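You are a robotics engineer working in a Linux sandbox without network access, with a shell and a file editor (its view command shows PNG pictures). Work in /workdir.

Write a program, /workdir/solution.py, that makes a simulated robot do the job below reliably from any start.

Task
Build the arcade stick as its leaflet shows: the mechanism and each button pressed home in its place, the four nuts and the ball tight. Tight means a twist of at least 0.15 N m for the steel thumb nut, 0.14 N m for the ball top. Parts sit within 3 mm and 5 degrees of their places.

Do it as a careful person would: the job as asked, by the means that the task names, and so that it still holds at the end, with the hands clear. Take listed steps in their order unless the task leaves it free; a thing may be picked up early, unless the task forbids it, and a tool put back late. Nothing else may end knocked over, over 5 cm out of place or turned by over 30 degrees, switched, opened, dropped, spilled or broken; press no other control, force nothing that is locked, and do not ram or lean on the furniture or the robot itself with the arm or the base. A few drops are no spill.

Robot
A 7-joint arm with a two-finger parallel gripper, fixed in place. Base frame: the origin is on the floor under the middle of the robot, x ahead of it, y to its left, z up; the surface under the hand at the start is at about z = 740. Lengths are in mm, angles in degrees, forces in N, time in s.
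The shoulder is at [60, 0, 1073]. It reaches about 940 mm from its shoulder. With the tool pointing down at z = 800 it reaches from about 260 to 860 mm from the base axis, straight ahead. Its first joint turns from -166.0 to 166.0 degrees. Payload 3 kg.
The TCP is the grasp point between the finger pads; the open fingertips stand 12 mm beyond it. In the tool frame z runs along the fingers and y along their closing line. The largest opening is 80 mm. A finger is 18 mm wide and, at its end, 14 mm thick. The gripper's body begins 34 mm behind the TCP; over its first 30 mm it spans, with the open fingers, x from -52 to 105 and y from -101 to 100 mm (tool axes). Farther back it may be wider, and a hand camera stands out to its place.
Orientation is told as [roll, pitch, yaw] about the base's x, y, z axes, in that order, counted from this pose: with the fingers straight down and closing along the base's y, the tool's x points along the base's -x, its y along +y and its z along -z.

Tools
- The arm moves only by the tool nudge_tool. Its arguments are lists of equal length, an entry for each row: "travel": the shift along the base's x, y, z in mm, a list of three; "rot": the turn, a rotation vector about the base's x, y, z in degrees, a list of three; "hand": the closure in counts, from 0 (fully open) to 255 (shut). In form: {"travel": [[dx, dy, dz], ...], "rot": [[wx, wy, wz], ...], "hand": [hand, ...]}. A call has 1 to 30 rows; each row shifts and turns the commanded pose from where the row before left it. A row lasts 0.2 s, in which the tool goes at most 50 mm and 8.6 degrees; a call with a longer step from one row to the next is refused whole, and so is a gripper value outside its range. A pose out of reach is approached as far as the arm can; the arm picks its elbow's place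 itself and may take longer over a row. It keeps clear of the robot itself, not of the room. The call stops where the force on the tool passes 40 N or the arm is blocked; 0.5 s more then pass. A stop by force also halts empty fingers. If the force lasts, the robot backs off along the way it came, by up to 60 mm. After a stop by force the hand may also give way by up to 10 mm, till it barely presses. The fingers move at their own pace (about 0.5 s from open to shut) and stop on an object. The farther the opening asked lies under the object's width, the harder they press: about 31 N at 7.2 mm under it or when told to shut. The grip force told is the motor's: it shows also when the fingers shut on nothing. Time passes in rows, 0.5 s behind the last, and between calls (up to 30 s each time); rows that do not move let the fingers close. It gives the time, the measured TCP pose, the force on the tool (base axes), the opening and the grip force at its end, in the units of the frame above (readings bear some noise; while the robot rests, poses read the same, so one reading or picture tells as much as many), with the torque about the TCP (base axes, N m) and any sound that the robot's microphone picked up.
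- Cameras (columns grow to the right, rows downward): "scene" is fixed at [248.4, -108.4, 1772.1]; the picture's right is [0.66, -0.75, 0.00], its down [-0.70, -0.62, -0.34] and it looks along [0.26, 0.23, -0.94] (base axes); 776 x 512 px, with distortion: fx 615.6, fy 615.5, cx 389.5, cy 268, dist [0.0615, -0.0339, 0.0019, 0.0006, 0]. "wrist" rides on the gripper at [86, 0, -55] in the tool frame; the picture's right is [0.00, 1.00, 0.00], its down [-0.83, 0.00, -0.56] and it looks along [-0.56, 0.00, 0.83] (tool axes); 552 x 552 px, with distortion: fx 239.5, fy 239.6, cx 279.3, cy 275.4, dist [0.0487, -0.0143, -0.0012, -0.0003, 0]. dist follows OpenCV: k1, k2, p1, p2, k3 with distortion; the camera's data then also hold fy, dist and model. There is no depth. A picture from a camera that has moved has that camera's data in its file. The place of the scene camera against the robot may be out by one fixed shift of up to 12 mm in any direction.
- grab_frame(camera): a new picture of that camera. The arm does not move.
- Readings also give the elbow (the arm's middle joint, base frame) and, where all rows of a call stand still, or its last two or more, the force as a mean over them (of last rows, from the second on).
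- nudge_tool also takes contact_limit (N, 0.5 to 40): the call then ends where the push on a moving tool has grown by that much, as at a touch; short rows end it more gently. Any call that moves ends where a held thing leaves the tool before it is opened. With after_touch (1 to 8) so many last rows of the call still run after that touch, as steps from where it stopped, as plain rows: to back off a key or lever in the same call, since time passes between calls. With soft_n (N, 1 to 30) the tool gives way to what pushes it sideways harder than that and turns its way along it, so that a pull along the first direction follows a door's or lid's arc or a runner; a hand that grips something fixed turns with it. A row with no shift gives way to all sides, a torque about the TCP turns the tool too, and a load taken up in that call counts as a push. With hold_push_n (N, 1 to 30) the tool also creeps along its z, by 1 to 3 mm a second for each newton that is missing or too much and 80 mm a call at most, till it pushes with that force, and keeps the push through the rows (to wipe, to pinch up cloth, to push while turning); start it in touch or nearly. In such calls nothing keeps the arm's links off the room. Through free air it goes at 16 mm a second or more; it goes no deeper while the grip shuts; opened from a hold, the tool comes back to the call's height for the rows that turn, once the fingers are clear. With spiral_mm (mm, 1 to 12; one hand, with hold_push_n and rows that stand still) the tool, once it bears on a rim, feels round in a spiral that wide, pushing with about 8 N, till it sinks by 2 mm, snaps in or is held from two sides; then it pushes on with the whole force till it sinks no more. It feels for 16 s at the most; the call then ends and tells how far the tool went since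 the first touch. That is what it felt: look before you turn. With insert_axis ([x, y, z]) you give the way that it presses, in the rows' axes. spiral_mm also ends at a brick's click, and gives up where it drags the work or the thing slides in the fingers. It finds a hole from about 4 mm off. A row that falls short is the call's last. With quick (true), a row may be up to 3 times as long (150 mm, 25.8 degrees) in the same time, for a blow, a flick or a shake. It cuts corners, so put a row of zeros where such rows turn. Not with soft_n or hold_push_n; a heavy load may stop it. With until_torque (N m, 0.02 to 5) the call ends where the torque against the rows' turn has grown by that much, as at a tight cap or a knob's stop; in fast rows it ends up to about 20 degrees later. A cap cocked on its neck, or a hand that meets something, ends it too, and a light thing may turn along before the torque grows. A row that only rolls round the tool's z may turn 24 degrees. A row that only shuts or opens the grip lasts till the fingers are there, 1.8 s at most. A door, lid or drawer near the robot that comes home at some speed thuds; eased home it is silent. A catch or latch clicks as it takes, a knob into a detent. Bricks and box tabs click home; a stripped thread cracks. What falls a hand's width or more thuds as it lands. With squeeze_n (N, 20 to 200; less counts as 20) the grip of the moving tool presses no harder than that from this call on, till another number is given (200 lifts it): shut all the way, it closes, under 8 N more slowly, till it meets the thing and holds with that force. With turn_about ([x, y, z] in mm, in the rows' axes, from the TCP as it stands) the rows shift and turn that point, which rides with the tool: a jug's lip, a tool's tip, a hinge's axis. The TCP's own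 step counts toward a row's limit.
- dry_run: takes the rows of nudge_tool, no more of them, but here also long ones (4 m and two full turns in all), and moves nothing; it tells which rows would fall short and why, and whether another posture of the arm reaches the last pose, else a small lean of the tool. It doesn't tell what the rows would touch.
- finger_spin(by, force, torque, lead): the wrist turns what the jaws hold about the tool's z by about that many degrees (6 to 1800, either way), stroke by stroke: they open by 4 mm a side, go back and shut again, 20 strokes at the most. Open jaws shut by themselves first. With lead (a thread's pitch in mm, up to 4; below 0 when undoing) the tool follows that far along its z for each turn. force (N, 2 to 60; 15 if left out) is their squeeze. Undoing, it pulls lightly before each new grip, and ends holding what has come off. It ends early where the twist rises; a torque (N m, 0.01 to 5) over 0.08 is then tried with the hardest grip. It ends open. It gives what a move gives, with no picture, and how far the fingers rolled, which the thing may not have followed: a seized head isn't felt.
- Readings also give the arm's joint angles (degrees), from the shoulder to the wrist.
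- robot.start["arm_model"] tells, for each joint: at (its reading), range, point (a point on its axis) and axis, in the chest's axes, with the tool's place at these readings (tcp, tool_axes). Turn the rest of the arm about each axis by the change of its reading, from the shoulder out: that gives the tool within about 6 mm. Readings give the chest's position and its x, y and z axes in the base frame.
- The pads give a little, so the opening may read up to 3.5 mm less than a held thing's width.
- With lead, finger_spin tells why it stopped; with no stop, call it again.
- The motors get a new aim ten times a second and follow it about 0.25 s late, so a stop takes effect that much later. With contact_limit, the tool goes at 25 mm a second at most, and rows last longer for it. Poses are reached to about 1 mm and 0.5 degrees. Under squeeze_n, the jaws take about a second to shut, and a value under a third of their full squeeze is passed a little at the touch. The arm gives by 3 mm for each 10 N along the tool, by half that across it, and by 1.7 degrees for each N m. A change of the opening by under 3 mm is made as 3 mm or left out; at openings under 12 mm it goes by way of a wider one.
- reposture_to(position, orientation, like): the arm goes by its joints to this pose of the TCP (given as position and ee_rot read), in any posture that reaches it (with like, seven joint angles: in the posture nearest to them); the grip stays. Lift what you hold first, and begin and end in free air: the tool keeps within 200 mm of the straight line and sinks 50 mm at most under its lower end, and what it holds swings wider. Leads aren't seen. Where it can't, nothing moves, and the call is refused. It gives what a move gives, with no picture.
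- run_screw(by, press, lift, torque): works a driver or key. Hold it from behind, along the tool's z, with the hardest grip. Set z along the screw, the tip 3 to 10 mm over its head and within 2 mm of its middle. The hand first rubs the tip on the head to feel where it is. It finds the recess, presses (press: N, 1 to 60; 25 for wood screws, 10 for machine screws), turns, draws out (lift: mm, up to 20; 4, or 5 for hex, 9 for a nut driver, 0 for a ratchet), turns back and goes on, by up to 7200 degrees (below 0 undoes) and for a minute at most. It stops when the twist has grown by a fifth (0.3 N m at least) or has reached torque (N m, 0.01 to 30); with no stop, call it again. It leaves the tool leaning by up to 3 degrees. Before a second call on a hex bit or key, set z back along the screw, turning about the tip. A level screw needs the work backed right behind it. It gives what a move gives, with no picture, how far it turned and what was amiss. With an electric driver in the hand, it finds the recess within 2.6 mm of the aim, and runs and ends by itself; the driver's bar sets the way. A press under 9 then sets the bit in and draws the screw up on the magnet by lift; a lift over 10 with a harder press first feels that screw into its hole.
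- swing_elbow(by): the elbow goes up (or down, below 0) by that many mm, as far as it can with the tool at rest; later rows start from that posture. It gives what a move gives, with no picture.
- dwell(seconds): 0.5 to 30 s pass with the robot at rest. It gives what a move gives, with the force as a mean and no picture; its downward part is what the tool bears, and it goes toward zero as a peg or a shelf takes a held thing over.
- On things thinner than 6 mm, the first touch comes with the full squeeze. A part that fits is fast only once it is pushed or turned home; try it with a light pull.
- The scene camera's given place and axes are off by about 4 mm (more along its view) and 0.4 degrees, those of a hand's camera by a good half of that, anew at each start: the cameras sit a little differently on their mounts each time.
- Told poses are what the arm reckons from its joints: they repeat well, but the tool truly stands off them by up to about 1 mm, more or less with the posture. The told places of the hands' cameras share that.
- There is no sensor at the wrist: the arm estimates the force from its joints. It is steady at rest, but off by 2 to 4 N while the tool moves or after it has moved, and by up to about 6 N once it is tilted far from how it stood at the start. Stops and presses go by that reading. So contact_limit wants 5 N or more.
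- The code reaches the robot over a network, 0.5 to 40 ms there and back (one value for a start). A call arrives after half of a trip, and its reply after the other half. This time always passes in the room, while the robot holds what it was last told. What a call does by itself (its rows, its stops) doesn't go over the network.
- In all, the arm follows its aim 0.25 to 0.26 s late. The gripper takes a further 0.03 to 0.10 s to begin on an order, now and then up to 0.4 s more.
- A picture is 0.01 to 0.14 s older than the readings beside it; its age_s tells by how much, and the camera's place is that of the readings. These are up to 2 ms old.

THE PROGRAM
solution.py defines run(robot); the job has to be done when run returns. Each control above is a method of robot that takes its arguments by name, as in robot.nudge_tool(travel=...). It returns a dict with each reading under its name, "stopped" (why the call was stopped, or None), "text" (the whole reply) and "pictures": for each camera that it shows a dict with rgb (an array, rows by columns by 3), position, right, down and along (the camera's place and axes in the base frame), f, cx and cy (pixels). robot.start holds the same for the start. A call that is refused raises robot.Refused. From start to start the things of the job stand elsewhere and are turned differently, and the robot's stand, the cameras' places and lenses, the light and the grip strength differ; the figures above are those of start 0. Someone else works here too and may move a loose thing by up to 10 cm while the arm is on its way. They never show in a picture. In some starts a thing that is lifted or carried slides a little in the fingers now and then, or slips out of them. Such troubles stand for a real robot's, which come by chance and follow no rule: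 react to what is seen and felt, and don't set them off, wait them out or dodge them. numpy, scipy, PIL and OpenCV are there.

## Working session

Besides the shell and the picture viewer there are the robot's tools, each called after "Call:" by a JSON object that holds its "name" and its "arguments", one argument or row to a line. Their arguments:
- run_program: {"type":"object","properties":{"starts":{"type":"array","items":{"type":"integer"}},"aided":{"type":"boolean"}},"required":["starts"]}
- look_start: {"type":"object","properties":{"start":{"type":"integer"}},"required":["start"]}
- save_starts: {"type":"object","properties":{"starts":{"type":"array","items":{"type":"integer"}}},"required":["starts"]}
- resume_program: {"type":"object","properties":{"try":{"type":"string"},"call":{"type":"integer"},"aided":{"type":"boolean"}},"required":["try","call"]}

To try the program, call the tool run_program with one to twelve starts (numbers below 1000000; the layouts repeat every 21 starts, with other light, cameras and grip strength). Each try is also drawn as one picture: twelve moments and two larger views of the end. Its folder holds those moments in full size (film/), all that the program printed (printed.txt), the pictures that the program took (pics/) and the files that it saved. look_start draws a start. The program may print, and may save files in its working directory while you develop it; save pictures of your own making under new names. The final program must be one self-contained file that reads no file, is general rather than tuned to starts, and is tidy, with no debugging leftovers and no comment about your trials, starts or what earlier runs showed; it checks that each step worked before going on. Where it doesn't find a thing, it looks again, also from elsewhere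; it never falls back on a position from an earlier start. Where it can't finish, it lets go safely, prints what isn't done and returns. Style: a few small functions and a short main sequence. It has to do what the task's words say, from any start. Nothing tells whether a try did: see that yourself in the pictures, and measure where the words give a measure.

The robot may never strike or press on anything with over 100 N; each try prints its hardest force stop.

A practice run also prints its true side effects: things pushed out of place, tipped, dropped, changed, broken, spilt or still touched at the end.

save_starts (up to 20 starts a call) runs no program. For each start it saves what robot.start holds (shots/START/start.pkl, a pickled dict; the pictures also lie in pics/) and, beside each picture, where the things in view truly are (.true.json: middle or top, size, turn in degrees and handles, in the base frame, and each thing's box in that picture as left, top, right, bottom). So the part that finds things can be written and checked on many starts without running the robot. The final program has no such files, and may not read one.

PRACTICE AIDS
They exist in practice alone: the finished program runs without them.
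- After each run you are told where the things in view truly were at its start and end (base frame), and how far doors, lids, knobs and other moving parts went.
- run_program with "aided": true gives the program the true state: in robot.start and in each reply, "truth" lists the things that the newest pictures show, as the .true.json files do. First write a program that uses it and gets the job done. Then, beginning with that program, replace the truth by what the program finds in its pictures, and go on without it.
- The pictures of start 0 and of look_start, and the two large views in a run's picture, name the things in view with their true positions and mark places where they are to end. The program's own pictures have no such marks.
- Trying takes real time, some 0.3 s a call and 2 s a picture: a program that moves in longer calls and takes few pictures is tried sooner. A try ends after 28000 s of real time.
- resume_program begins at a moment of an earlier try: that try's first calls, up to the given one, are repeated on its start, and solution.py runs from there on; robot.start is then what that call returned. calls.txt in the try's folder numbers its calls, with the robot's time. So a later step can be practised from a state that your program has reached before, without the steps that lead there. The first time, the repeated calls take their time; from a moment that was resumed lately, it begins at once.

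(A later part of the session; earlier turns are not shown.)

```bash
cd /workdir && cat dev/build.sh && cat dev/src/10_arm.py
```

```text
#!/bin/bash
# usage: build.sh [test file]  (a test file overrides run)
cd /workdir; cat dev/src/*.py > solution.py; for f in "$@"; do cat $f >> solution.py; done; python3 -m py_compile solution.py
from collections import Counter, namedtuple
from dataclasses import dataclass

import cv2
import numpy as np
from scipy.spatial.transform import Rotation

UP = np.array([0.0, 0.0, 1.0])


class Failed(Exception):
    """A step could not be done."""


def turn(vector):
    return Rotation.from_rotvec(vector, degrees=True).as_matrix()


def heading(angle):
    return np.array([np.cos(np.radians(angle)), np.sin(np.radians(angle)), 0.0])


def bearing(vector):
    return np.degrees(np.arctan2(vector[1], vector[0]))


def wrap(angle):
    return (angle + 180.0) % 360.0 - 180.0


def pose_at(point, yaw, pitch=0.0, roll=0.0):
    """A tool pose [x, y, z, roll, pitch, yaw]. The camera trails the heading yaw; pitch > 0 raises it."""
    return np.array([*point, roll, pitch, yaw], float)


def tool_axes(pose):
    return Rotation.from_euler("yxz", pose[[4, 3, 5]], degrees=True).as_matrix() * [-1.0, 1.0, -1.0]


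def raised(pose, height):
    return pose + [0, 0, height, 0, 0, 0]


class Place:
    """A frame: its origin and its axes, as columns. A part's origin is the middle of its foot."""

    def __init__(self, point, axes=np.eye(3)):
        self.point, self.axes = np.array(point, float), axes

    def __matmul__(self, other):
        return Place(self.at(other.point), self.axes @ other.axes)

    def at(self, points):
        return self.point + np.asarray(points) @ self.axes.T

    def inverse(self):
        return Place(-self.point @ self.axes, self.axes.T)

    def moved(self, change, pivot):
        spin = turn(change[3:6])
        return Place(pivot + change[:3] + spin @ (self.point - pivot), spin @ self.axes)

    def tilted_to(self, tilt, pivot):
        """The frame turned about a level line through the pivot till it has this tilt."""
        hinge = heading(bearing(self.axes[:, 2]) + 90)
        return self.moved(np.r_[0, 0, 0, (tilt - self.tilt) * hinge], pivot)

    @property
    def tilt(self):
        return np.degrees(np.arccos(np.clip(self.axes[2, 2], -1, 1)))

    @property
    def yaw(self):
        return bearing(self.axes[:, 0])


def tool_place(pose):
    return Place(pose[:3], tool_axes(pose))


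def tool_pose(place):
    pitch, roll, yaw = Rotation.from_matrix(place.axes * [-1.0, 1.0, -1.0]).as_euler("yxz", degrees=True)
    return pose_at(place.point, yaw, pitch, roll)


class Kinematics:
    """Tells whether the arm reaches a pose (base frame) with room left in its joints."""

    def __init__(self, start):
        model, chest = start["arm_model"], np.array(start["chest position"])
        self.zero = np.array(model["at"])
        self.low, self.high = np.array(model["range"]).T
        self.low[3] = 33.0      # with the elbow any straighter, the arm is as good as stretched
        self.points, self.axes = np.array(model["point"]) + chest, np.array(model["axis"])
        self.tcp, self.tool = np.array(model["tcp"]) + chest, np.array(model["tool_axes"]).T

    def forward(self, joints):
        spin, shift, points, axes = np.eye(3), np.zeros(3), [], []
        steps = turn(self.axes * (joints - self.zero)[:, None])
        for point, axis, step in zip(self.points, self.axes, steps):
            points.append(spin @ point + shift)
            axes.append(spin @ axis)
            spin, shift = spin @ step, shift + spin @ (point - step @ point)
        return spin @ self.tcp + shift, spin @ self.tool, np.array(points), np.array(axes)

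    def solve(self, pose):
        """Joint angles, their least distance from a limit, and the wrist's place."""
        side = bearing(pose[:2] - self.points[0, :2])
        joints = np.array([side, 25.0, 0.0, 115.0, 0.0, 40.0, side - pose[5]])
        for share in (0, 0, 0, 0.2, 0.4, 0.6, 0.8, 1, 1, 1, 1, 1, 1):
            tcp, tool, points, axes = self.forward(joints)
            wanted = tool_axes(pose * [1, 1, 1, share, share, 1])
            error = np.r_[pose[:3] - tcp, 300 * Rotation.from_matrix(wanted @ tool.T).as_rotvec()]
            jacobian = np.vstack([np.cross(axes, tcp - points).T, 300 * axes.T])
            step = np.degrees(jacobian.T @ np.linalg.solve(jacobian @ jacobian.T + 200 * np.eye(6), error))
            joints = joints + step * min(1.0, 30 / (np.abs(step).max() + 1e-9))
        room = min((joints - self.low).min(), (self.high - joints).min())
        return joints, (room if np.linalg.norm(error) < 2 else -90.0), points[5]


class Arm:
    """The robot's controls, with all poses in a frame that lies on the table."""

    def __init__(self, robot):
        self.robot, self.kinematics = robot, Kinematics(robot.start)
        self.origin, self.angle = np.array([0.0, 0.0, 740.0]), 0.0
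        self.hand = 0
        self.note(robot.start)

    def note(self, reply):
        self.reply = reply
        self.pitch, self.roll, yaw = Rotation.from_euler("xyz", reply["ee_rot"], degrees=True).as_euler("yxz", True)
        rough = bearing(reply["position"]) - reply["joint angles"][6]
        self.base_yaw = rough + wrap(yaw - rough)
        return reply

    @property
    def frame(self):
        return turn(self.angle * UP)

    @property
    def table(self):
        return Place(self.origin, self.frame)

    @property
    def pose(self):
        point = (np.array(self.reply["position"]) - self.origin) @ self.frame
        return np.r_[point, self.roll, self.pitch, self.base_yaw - self.angle]

    @property
    def width(self):
        return self.reply["width"]

    def in_base(self, pose):
        return np.r_[self.origin + self.frame @ pose[:3], pose[3:5], pose[5] + self.angle]

    def easy_yaw(self, point):
        """The yaw that leaves the last joint in the middle of its range."""
        return bearing(self.origin + self.frame @ point[:3]) - self.angle + 45.0

    def unwound(self, pose):
        middle = self.easy_yaw(pose)
        return np.r_[pose[:5], middle + wrap(pose[5] - middle)]

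    def reach(self, pose):
        _, room, wrist = self.kinematics.solve(self.in_base(pose))
        return room, (wrist - self.origin) @ self.frame

    def rows(self, travel, rot, **options):
        """Runs rows; True where none of them was stopped."""
        travel, rot = np.array(travel) @ self.frame.T, np.array(rot) @ self.frame.T
        for i in range(0, len(travel), 30):
            part = slice(i, i + 30)
            self.note(self.robot.nudge_tool(travel=travel[part].tolist(), rot=rot[part].tolist(),
                                            hand=[self.hand] * len(travel[part]), **options))
            if self.reply["stopped"]:
                return False
        return True

    def move(self, *poses, step=45.0, **options):
        """Straight lines through the poses, easing into and out of each."""
        path = [self.pose]
        for goal in poses:
            start, change = path[-1], goal - path[-1]
            length = max(np.linalg.norm(change[:3]) / step, np.linalg.norm(change[3:]) / 8.0)
            count = int(np.ceil(length)) + (2 if length > 1.5 and step > 10 else 0)
            weights = np.ones(max(count, 1))
            if count > np.ceil(length):
                weights[[0, -1]] = 0.35
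            path += [start + change * share for share in np.cumsum(weights) / weights.sum()]
        axes = [tool_axes(pose) for pose in path]
        rot = [Rotation.from_matrix(b @ a.T).as_rotvec(degrees=True) for a, b in zip(axes, axes[1:])]
        return self.rows(np.diff(np.array(path)[:, :3], axis=0), rot, **options)

    def shift(self, vector, step=20.0, **options):
        count = max(1, int(np.ceil(np.linalg.norm(vector) / step)))
        return self.rows([np.array(vector) / count] * count, np.zeros((count, 3)), **options)

    def settle(self, pose, within=0.35):
        """Takes up the last fraction of a millimetre."""
        for _ in range(5):
            error = pose - self.pose
            if np.linalg.norm(error[:2]) < within and abs(error[2]) < 2 * within and np.abs(error[3:]).max() < 0.3:
                return
            self.move(self.pose + (0.8 if np.abs(error).max() < 1.5 else 1.0) * error)

    def lift_elbow(self):
        if abs(self.reply["joint angles"][2]) > 15 and abs(self.pitch) < 10:
            self.note(self.robot.swing_elbow(by=300))

    def open(self, width, **options):
        self.hand = int(round(255 * (1 - min(width, 80.0) / 80.0)))
        self.shift([0, 0, 0], **options)

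    def shut(self, squeeze=200):
        self.open(0.0, squeeze_n=squeeze)
        return self.width
```

```bash
cd /workdir && cat dev/src/20_room.py dev/src/30_shapes.py dev/src/35_parts.py
```

```text
# Heights above the table and places in the kit's frame: origin under the middle of the case,
# x along the case to the right, y towards the leaflet.
MAT, FLOOR, RIM, TOP = 10.7, 19.5, 63.0, 67.0
STUDS = [(-116, -71), (116, -71), (116, 71), (-116, 71)]
STICK = (-70, -4)
BUTTON_HOLES = [("green", 6, -30), ("red", 44, -22), ("yellow", 82, -26), ("red", 6, 10), ("yellow", 44, 18),
                ("blue", 82, 14), ("white", 0, 58), ("white", 38, 58)]


def box_points(low, high, gap=9.0):
    grids = [np.linspace(a, b, max(2, int(np.ceil((b - a) / gap)) + 1)) for a, b in zip(low, high)]
    points = np.stack(np.meshgrid(*grids), -1).reshape(-1, 3)
    return points[((points == low) | (points == high)).any(1)]


HAND = np.vstack([
    box_points((-20, -102, -60), (20, 102, -34), 13), box_points((-22, -102, -100), (22, 102, -70), 22),
    box_points((-52, -46, -90), (-31, 46, -55), 16), box_points((-48, -48, -200), (48, 48, -105), 24),
    box_points((-13, -13, -26), (13, 13, 0), 13) @ turn([0, 34, 0]) + [87, 0, -56]])


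def finger_points(width):
    one = np.vstack([box_points((-9, 0, -8), (9, 14, 12), 7), box_points((-10, 8, -22), (10, 22, -8), 10),
                     box_points((-10, 10, -34), (10, 27, -22), 10)]) + [0, width / 2, 0]
    return np.vstack([one, one * [1, -1, 1]])


def block(x, y, half_x, half_y, top, angle=0.0, radius=0.0):
    """An obstacle that stands on the table: a rectangle grown by a radius."""
    return np.array([x, y, half_x, half_y, top, angle, radius], float)


def post(x, y, radius, top):
    return block(x, y, 0, 0, top, radius=radius)


GROUND = [block(0, 0, 3000, 3000, 0), block(-2.5, -35, 433, 165, MAT), block(291, 20, 116, 55, 21),
          block(0, 0, 130, 85, FLOOR)]
FIXTURES = [*[block(0, y, 130, 5, RIM) for y in (-80.5, 80.5)], *[block(x, 0, 5, 85, RIM) for x in (-125.5, 125.5)],
            *[block(x, y, 13, 13, RIM) for x, y in STUDS], *[post(x, y, 3, 74) for x, y in STUDS],
            post(-70, -40, 3, 30), post(-70, 32, 3, 30), post(14, 0, 6, 33), post(82, 0, 6, 33),
            post(200, -115, 4, 26), post(270, -115, 9, 23), post(270, -115, 5, 32), post(345, -115, 3, 19),
            block(-203, 32, 12, 80, 35), block(-393, 32, 12, 80, 35), block(-335, -140, 30, 20, 23)]


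def beside(points, blocks):
    """For each block and point: how far the point is outside the block's ground plan."""
    x, y, half_x, half_y, _, angle, radius = np.array(blocks).T[:, :, None]
    dx, dy, c, s = points[:, 0] - x, points[:, 1] - y, np.cos(np.radians(angle)), np.sin(np.radians(angle))
    u, v = np.abs(c * dx + s * dy) - half_x, np.abs(c * dy - s * dx) - half_y
    return np.hypot(np.maximum(u, 0), np.maximum(v, 0)) + np.minimum(np.maximum(u, v), 0) - radius


def gaps(points, blocks):
    """Each point's distance from the nearest obstacle, the leaflet included."""
    aside, above = beside(points, blocks), points[:, 2] - np.array(blocks)[:, 4:5]
    distance = np.hypot(np.maximum(aside, 0), np.maximum(above, 0)) + np.minimum(np.maximum(aside, above), 0)
    leaflet = np.maximum.reduce([np.abs(points[:, 0]) - 255, points[:, 2] - 310,
                                 0.91 * (154 - points[:, 1]) + 0.41 * points[:, 2]])
    return np.minimum(distance.min(0), leaflet)


# Ranges of hue, saturation and brightness, measured against the picture's white.
COLOURS = {
    "red": (-16, 16, 0.62, 2, 0.10, 9), "yellow": (40, 66, 0.58, 2, 0.30, 9), "green": (100, 170, 0.42, 2, 0.10, 9),
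    "blue": (215, 250, 0.66, 2, 0.12, 9), "white": (-400, 400, -1, 0.24, 0.55, 9), "black": (-400, 400, -1, 2, -1, 0.27),
    "steel": (-400, 400, -1, 0.30, 0.33, 9), "dark": (-400, 400, -1, 0.40, -1, 0.62), "mat": (188, 216, 0.28, 0.72, 0.25, 9),
    "pink": (-35, 2, 0.22, 0.62, 0.40, 9), "wood": (24, 50, 0.28, 0.85, 0.25, 9)}
SHADES = list(COLOURS)


def unit(vectors):
    return vectors / (np.linalg.norm(vectors, axis=-1, keepdims=True) + 1e-12)


def table(*columns):
    return np.hstack([np.broadcast_to(column, (len(columns[0]), np.shape(column)[-1])) for column in columns])


def stations(start, end, gap):
    count = max(1, int(round(np.linalg.norm(np.subtract(end, start)) / gap)))
    return start + (np.arange(count)[:, None] + 0.5) / count * np.subtract(end, start)


class Shape:
    """A part's looks in its own frame. Rows of faces: point, normal, area, colour. Rows of edges: point,
    direction, the normals on both sides, and 1 where the edge shows even within the outline."""

    def __init__(self, faces=(), edges=(), solids=()):
        self.faces = np.vstack([np.zeros((0, 8)), *faces])
        self.edges = np.vstack([np.zeros((0, 13)), *edges])
        self.solids = list(solids)

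    def __add__(self, other):
        return Shape([self.faces, other.faces], [self.edges, other.edges], self.solids + other.solids)

    def in_sight(self, points, eye):
        way = points[:, None] + np.arange(0, 60, 1.9)[:, None] * unit(eye - points)[:, None]
        return ~np.any([solid(way).any(1) for solid in self.solids] + [np.zeros(len(points))], axis=0)

    def faces_from(self, eye, count):
        facing = (unit(eye - self.faces[:, :3]) * self.faces[:, 3:6]).sum(1)
        share = np.cumsum(np.maximum(facing - 0.15, 0) * self.faces[:, 6])
        faces = self.faces[np.searchsorted(share, stations([0], share[-1:], share[-1] / count + 1e-9)[:, 0])]
        return faces[self.in_sight(faces[:, :3] + 0.5 * faces[:, 3:6], eye)]

    def edges_from(self, eye, count):
        sight = eye - self.edges[:, :3]
        one, other = (sight * self.edges[:, 6:9]).sum(1) > 0, (sight * self.edges[:, 9:12]).sum(1) > 0
        edges = self.edges[(one != other) | (one & (self.edges[:, 12] > 0))]
        edges = edges[np.linspace(0, len(edges) - 1, min(count, len(edges))).astype(int)]
        return edges[self.in_sight(edges[:, :3] + 0.7 * unit(edges[:, 6:9] + edges[:, 9:12]), eye)]


def lathe(*profile):
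    """A round solid. The profile runs from the foot outwards and up: (radius, height, colour from there on)."""
    corners, faces, edges = np.array([corner[:2] for corner in profile], float), [], []
    steps = unit(np.diff(corners, axis=0))
    normals = steps[:, ::-1] * [1, -1]

    def swept(pair, count, offset=0.0):
        angles = np.radians((np.arange(count) + offset) * 360 / count)
        return np.c_[pair[0] * np.cos(angles), pair[0] * np.sin(angles), np.full(count, pair[1])]

    for i, (radius, _, colour) in enumerate(profile[:-1]):
        before, count = profile[i - 1][2] if i else None, int(radius * 3) + 12
        if radius and (colour or before):
            edges.append(table(swept(corners[i], count), np.cross(UP, swept((1, 0), count)),
                               swept(normals[i - 1], count), swept(normals[i], count), [colour != before]))
        for spot in stations(corners[i], corners[i + 1], 2.0) if colour else []:
            faces.append(table(swept(spot, 47), swept(normals[i], 47), [spot[0] * 0.27, SHADES.index(colour)]))
            edges.append(table(swept(spot, 47), swept(steps[i], 47), swept(normals[i], 47, -0.5),
                               swept(normals[i], 47, 0.5), [0]))
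    section = cv2.fillPoly(np.zeros((512, 128), np.uint8), [np.int32(corners * 4 + [0, 4])], 1)
    return Shape(faces, edges, [lambda p: section[np.clip(p[..., 2] * 4 + 4, 0, 511).astype(int),
                                                  np.minimum(np.hypot(p[..., 0], p[..., 1]) * 4, 127).astype(int)]])


def slab(half_x, half_y, bottom, top, colour=None, x=0.0, y=0.0, gap=2.5):
    """A box whose outline shows, and its faces where they have a colour."""
    middle, half = np.array([x, y, (top + bottom) / 2]), np.array([half_x, half_y, (top - bottom) / 2])
    faces, edges = [], []
    for a, b, c in (np.roll(np.eye(3), i, 0) for i in range(3)):
        for u, v in ((b, c), (-b, c), (b, -c), (-b, -c)):
            corner = middle + half * (u + v)
            edges.append(table(stations(corner - 0.92 * half * a, corner + 0.92 * half * a, gap), a, u, v, [0]))
        grid = (stations(-half * b, half * b, gap)[:, None] + stations(-half * c, half * c, gap)).reshape(-1, 3)
        for side in (a, -a) if colour else ():
            faces.append(table(middle + grid + half * side, side, [gap ** 2, SHADES.index(colour)]))
    return Shape(faces, edges, [lambda p: (np.abs(p - middle) < half).all(-1)])


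def drawn(corners, height, colour=None, gap=2.5, closed=True):
    """A line that shows on a level face, with the colour that it encloses."""
    corners = np.c_[corners, np.full(len(corners), height)]
    sides = list(zip(corners, np.roll(corners, -1, 0)))[:None if closed else -1]
    middle = corners.mean(0)
    faces = [table(middle + 0.5 * (corners - middle), UP, [30.0, SHADES.index(colour)])] if colour else []
    return Shape(faces, [table(stations(a, b, gap), unit(b - a), UP, UP, [1]) for a, b in sides])


def ring(x, y, radius, height):
    corners = [heading(angle)[:2] for angle in np.linspace(0, 360, int(radius * 2) + 10, endpoint=False)]
    return drawn([x, y] + 1.01 * radius * np.array(corners), height, gap=9.0)


def patch(x, y, half_x, half_y, height, colour, gap):
    """A level face of one colour."""
    grid = stations([-half_x, 0, 0], [half_x, 0, 0], gap)[:, None] + stations([0, -half_y, 0], [0, half_y, 0], gap)
    return Shape([table(grid.reshape(-1, 3) + [x, y, height], UP, [10.0, SHADES.index(colour)])])


def button_shape(colour, radius):
    return lathe((0, 8, None), (radius - 1.5, 8, colour), (radius, 10.5, colour), (radius, 27, colour),
                 (radius + 1.7, 27, colour), (radius + 1.7, 30, colour), (radius + 0.7, 31, colour),
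                 (radius - 2.3, 31, colour), (radius - 2.3, 33, colour), (radius - 3.3, 34, colour), (0, 34, None))


def ball_shape():
    arc = [(17.5 * np.sin(a), 15.5 - 17.5 * np.cos(a), "red") for a in np.radians(np.linspace(27.7, 180, 18))]
    return lathe((0, 0, "red"), *arc)


def panel_shape():
    shape = slab(136, 93, 0, 4, "dark", gap=7.0) + ring(-70, -4, 11, 4)
    for x, y in STUDS:
        shape += ring(x, y, 3.75, 4)
    for colour, x, y in BUTTON_HOLES:
        shape += ring(x, y, 12.3 if colour == "white" else 15.3, 4)
    for angle in range(0, 360, 45):
        arrow = np.array([(29.2, -5.4, 0), (41.1, 0, 0), (29.2, 5.4, 0)]) @ turn(angle * UP).T
        shape += drawn(arrow[:, :2] + [-70, -4], 4, "white", gap=4.0)
    return shape


def case_shape():
    shape = patch(0, 0, 60, 30, FLOOR, "dark", 15)
    for side in (1, -1):
        shape += patch(0, side * 80.5, 125, 1, RIM, "wood", 5) + patch(side * 125.5, 0, 1, 80, RIM, "wood", 5)
        for x, y in ((126, 85.2), (98, 75.7)):
            shape += drawn([(-x, side * y), (x, side * y)], RIM, gap=5.0, closed=False)
        for x, y in ((130.2, 81), (120.7, 53)):
            shape += drawn([(side * x, -y), (side * x, y)], RIM, gap=5.0, closed=False)
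    return shape


KIT = (patch(0, -150, 420, 40, MAT, "mat", 25) + patch(290, 105, 130, 20, MAT, "mat", 25)
       + patch(291, 20, 110, 50, 21, "pink", 15) + patch(-298, 32, 125, 85, 39, "dark", 30)
       + patch(0, -80, 125, 1, RIM, "wood", 12) + patch(0, 80, 125, 1, RIM, "wood", 12))
CASE = case_shape()


def attitudes(tilt, step, spin=0.0, sweep=360):
    """The axes of a part at this tilt, all the way round."""
    return [turn(angle * UP) @ turn([0, tilt, 0]) @ turn(spin * UP) for angle in range(0, sweep, step)]


@dataclass(eq=False)
class Part:
    name: str
    colour: str
    shape: Shape
    grip: tuple             # where the TCP takes it from above
    width: float            # what the fingers hold there
    lying: float = 90.0     # its tilt when it lies on its side
    waist: float = None     # the height on its axis at which it is taken when it doesn't stand
    perch: float = None     # the height of the stand on which it comes
    yaws: tuple = None      # the tool's yaws that suit it; any, for a round part
    rests: list = None      # the attitudes in which it can lie
    reversible: bool = False
    spare: float = 12.0     # how much wider the fingers open

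    def __post_init__(self):
        self.body = np.vstack([self.shape.edges[::len(self.shape.edges) // 150 + 1, :3], [0, 0, 0]])
        self.height, self.radius = self.body[:, 2].max(), np.hypot(*self.body[:, :2].T).max()
        self.middle = np.array([0, 0, self.height / 2])
        if self.rests is None:
            self.rests = [np.eye(3)] + (attitudes(90, 15, sweep=180) if self.reversible else
                                        [turn([180, 0, 0])] + attitudes(self.lying, 20))

    def resting(self, axes, point, height):
        foot = point - axes @ self.middle
        return Place([*foot[:2], height - (self.body @ axes[2]).min()], axes)

    def blocks(self, place):
        """The obstacles that it makes: its upper part, and all of it up to there."""
        points = place.at(self.body)
        top, result = points[:, 2].max(), []
        split = top - 0.5 * np.ptp(points[:, 2])
        for layer, height in ((points[points[:, 2] >= split], top), (points, split)):
            (x, y), sides, angle = cv2.minAreaRect(np.float32(layer[:, :2]))
            radius = min(sides) / 2 * (0.1 if self.yaws else max(0.3, abs(place.axes[2, 2])))
            result.append(block(x, y, sides[0] / 2 - radius, sides[1] / 2 - radius, height, angle, radius))
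        return result


MECHANISM = Part(
    "joystick mechanism", "black",
    slab(45, 26, 0, 2) + slab(25, 21, 2, 30, "black") + ring(36, 0, 3.2, 2) + ring(-36, 0, 3.2, 2)
    + lathe((0, 30, None), (12.5, 30, "steel"), (12.5, 36, "steel"), (4.5, 36, "steel"), (4.5, 77, None),
            (3, 77, "steel"), (3, 84, None), (0, 84, None)),
    (0, 0, 62), 9, lying=94, waist=57, yaws=(0, 90, 180, 270), spare=20,
    rests=attitudes(0, 10, sweep=180) + attitudes(94, 10, spin=90) + attitudes(116, 15))
BOARD = Part(
    "encoder board", "green",
    slab(42, 23, 0, 1.6, "green") + slab(8, 8, 1.6, 13, "steel") + ring(34, 0, 2.6, 1.6) + ring(-34, 0, 2.6, 1.6),
    (0, 0, 16.5), 16, perch=23, yaws=(90, 270), rests=attitudes(0, 6, sweep=180))
PANEL = Part("control panel", "dark", panel_shape(), (6, -10, 6), 14.5, perch=35, yaws=(0, 180), rests=attitudes(0, 3))
NUT = Part("thumb nut", "steel", lathe((3, 0, None), (10, 0, None), (10, 11, "steel"), (3, 11, None), (3, 0, None)),
           (0, 0, 15), 20, waist=5.5, reversible=True)
BUTTONS = {colour: Part(colour + " button", colour, button_shape(colour, radius), (0, 0, 34), 2 * radius + 3.4,
                        lying=84, waist=25, perch=13)
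           for colour, radius in (("red", 14.8), ("yellow", 14.8), ("green", 14.8), ("blue", 14.8), ("white", 11.8))}
SLEEVE = Part("shaft sleeve", "black", lathe((0, 0, "black"), (6.5, 0, "black"), (6.5, 40, "black"), (0, 40, None)),
              (0, 0, 38), 13, waist=30, reversible=True)
WASHER = Part("dust washer", "white", lathe((7, 0, "white"), (19, 0, None), (19, 2, "white"), (7, 2, None), (7, 0, None)),
              (0, 0, 9), 38, perch=23, rests=[np.eye(3)], reversible=True)
BALL = Part("ball top", "red", ball_shape(), (0, 0, 18.5), 35, waist=15.5, rests=[np.eye(3)])

STEPS = [(MECHANISM, Place([*STICK, FLOOR - 1], turn(90 * UP))), (BOARD, Place([48, 0, 25])), (PANEL, Place([0, 0, RIM])),
         *[(NUT, Place([x, y, TOP])) for x, y in STUDS],
         *[(BUTTONS[colour], Place([x, y, TOP - 27])) for colour, x, y in BUTTON_HOLES],
         (SLEEVE, Place([*STICK, 55])), (WASHER, Place([*STICK, TOP])), (BALL, Place([*STICK, 96.5]))]
```

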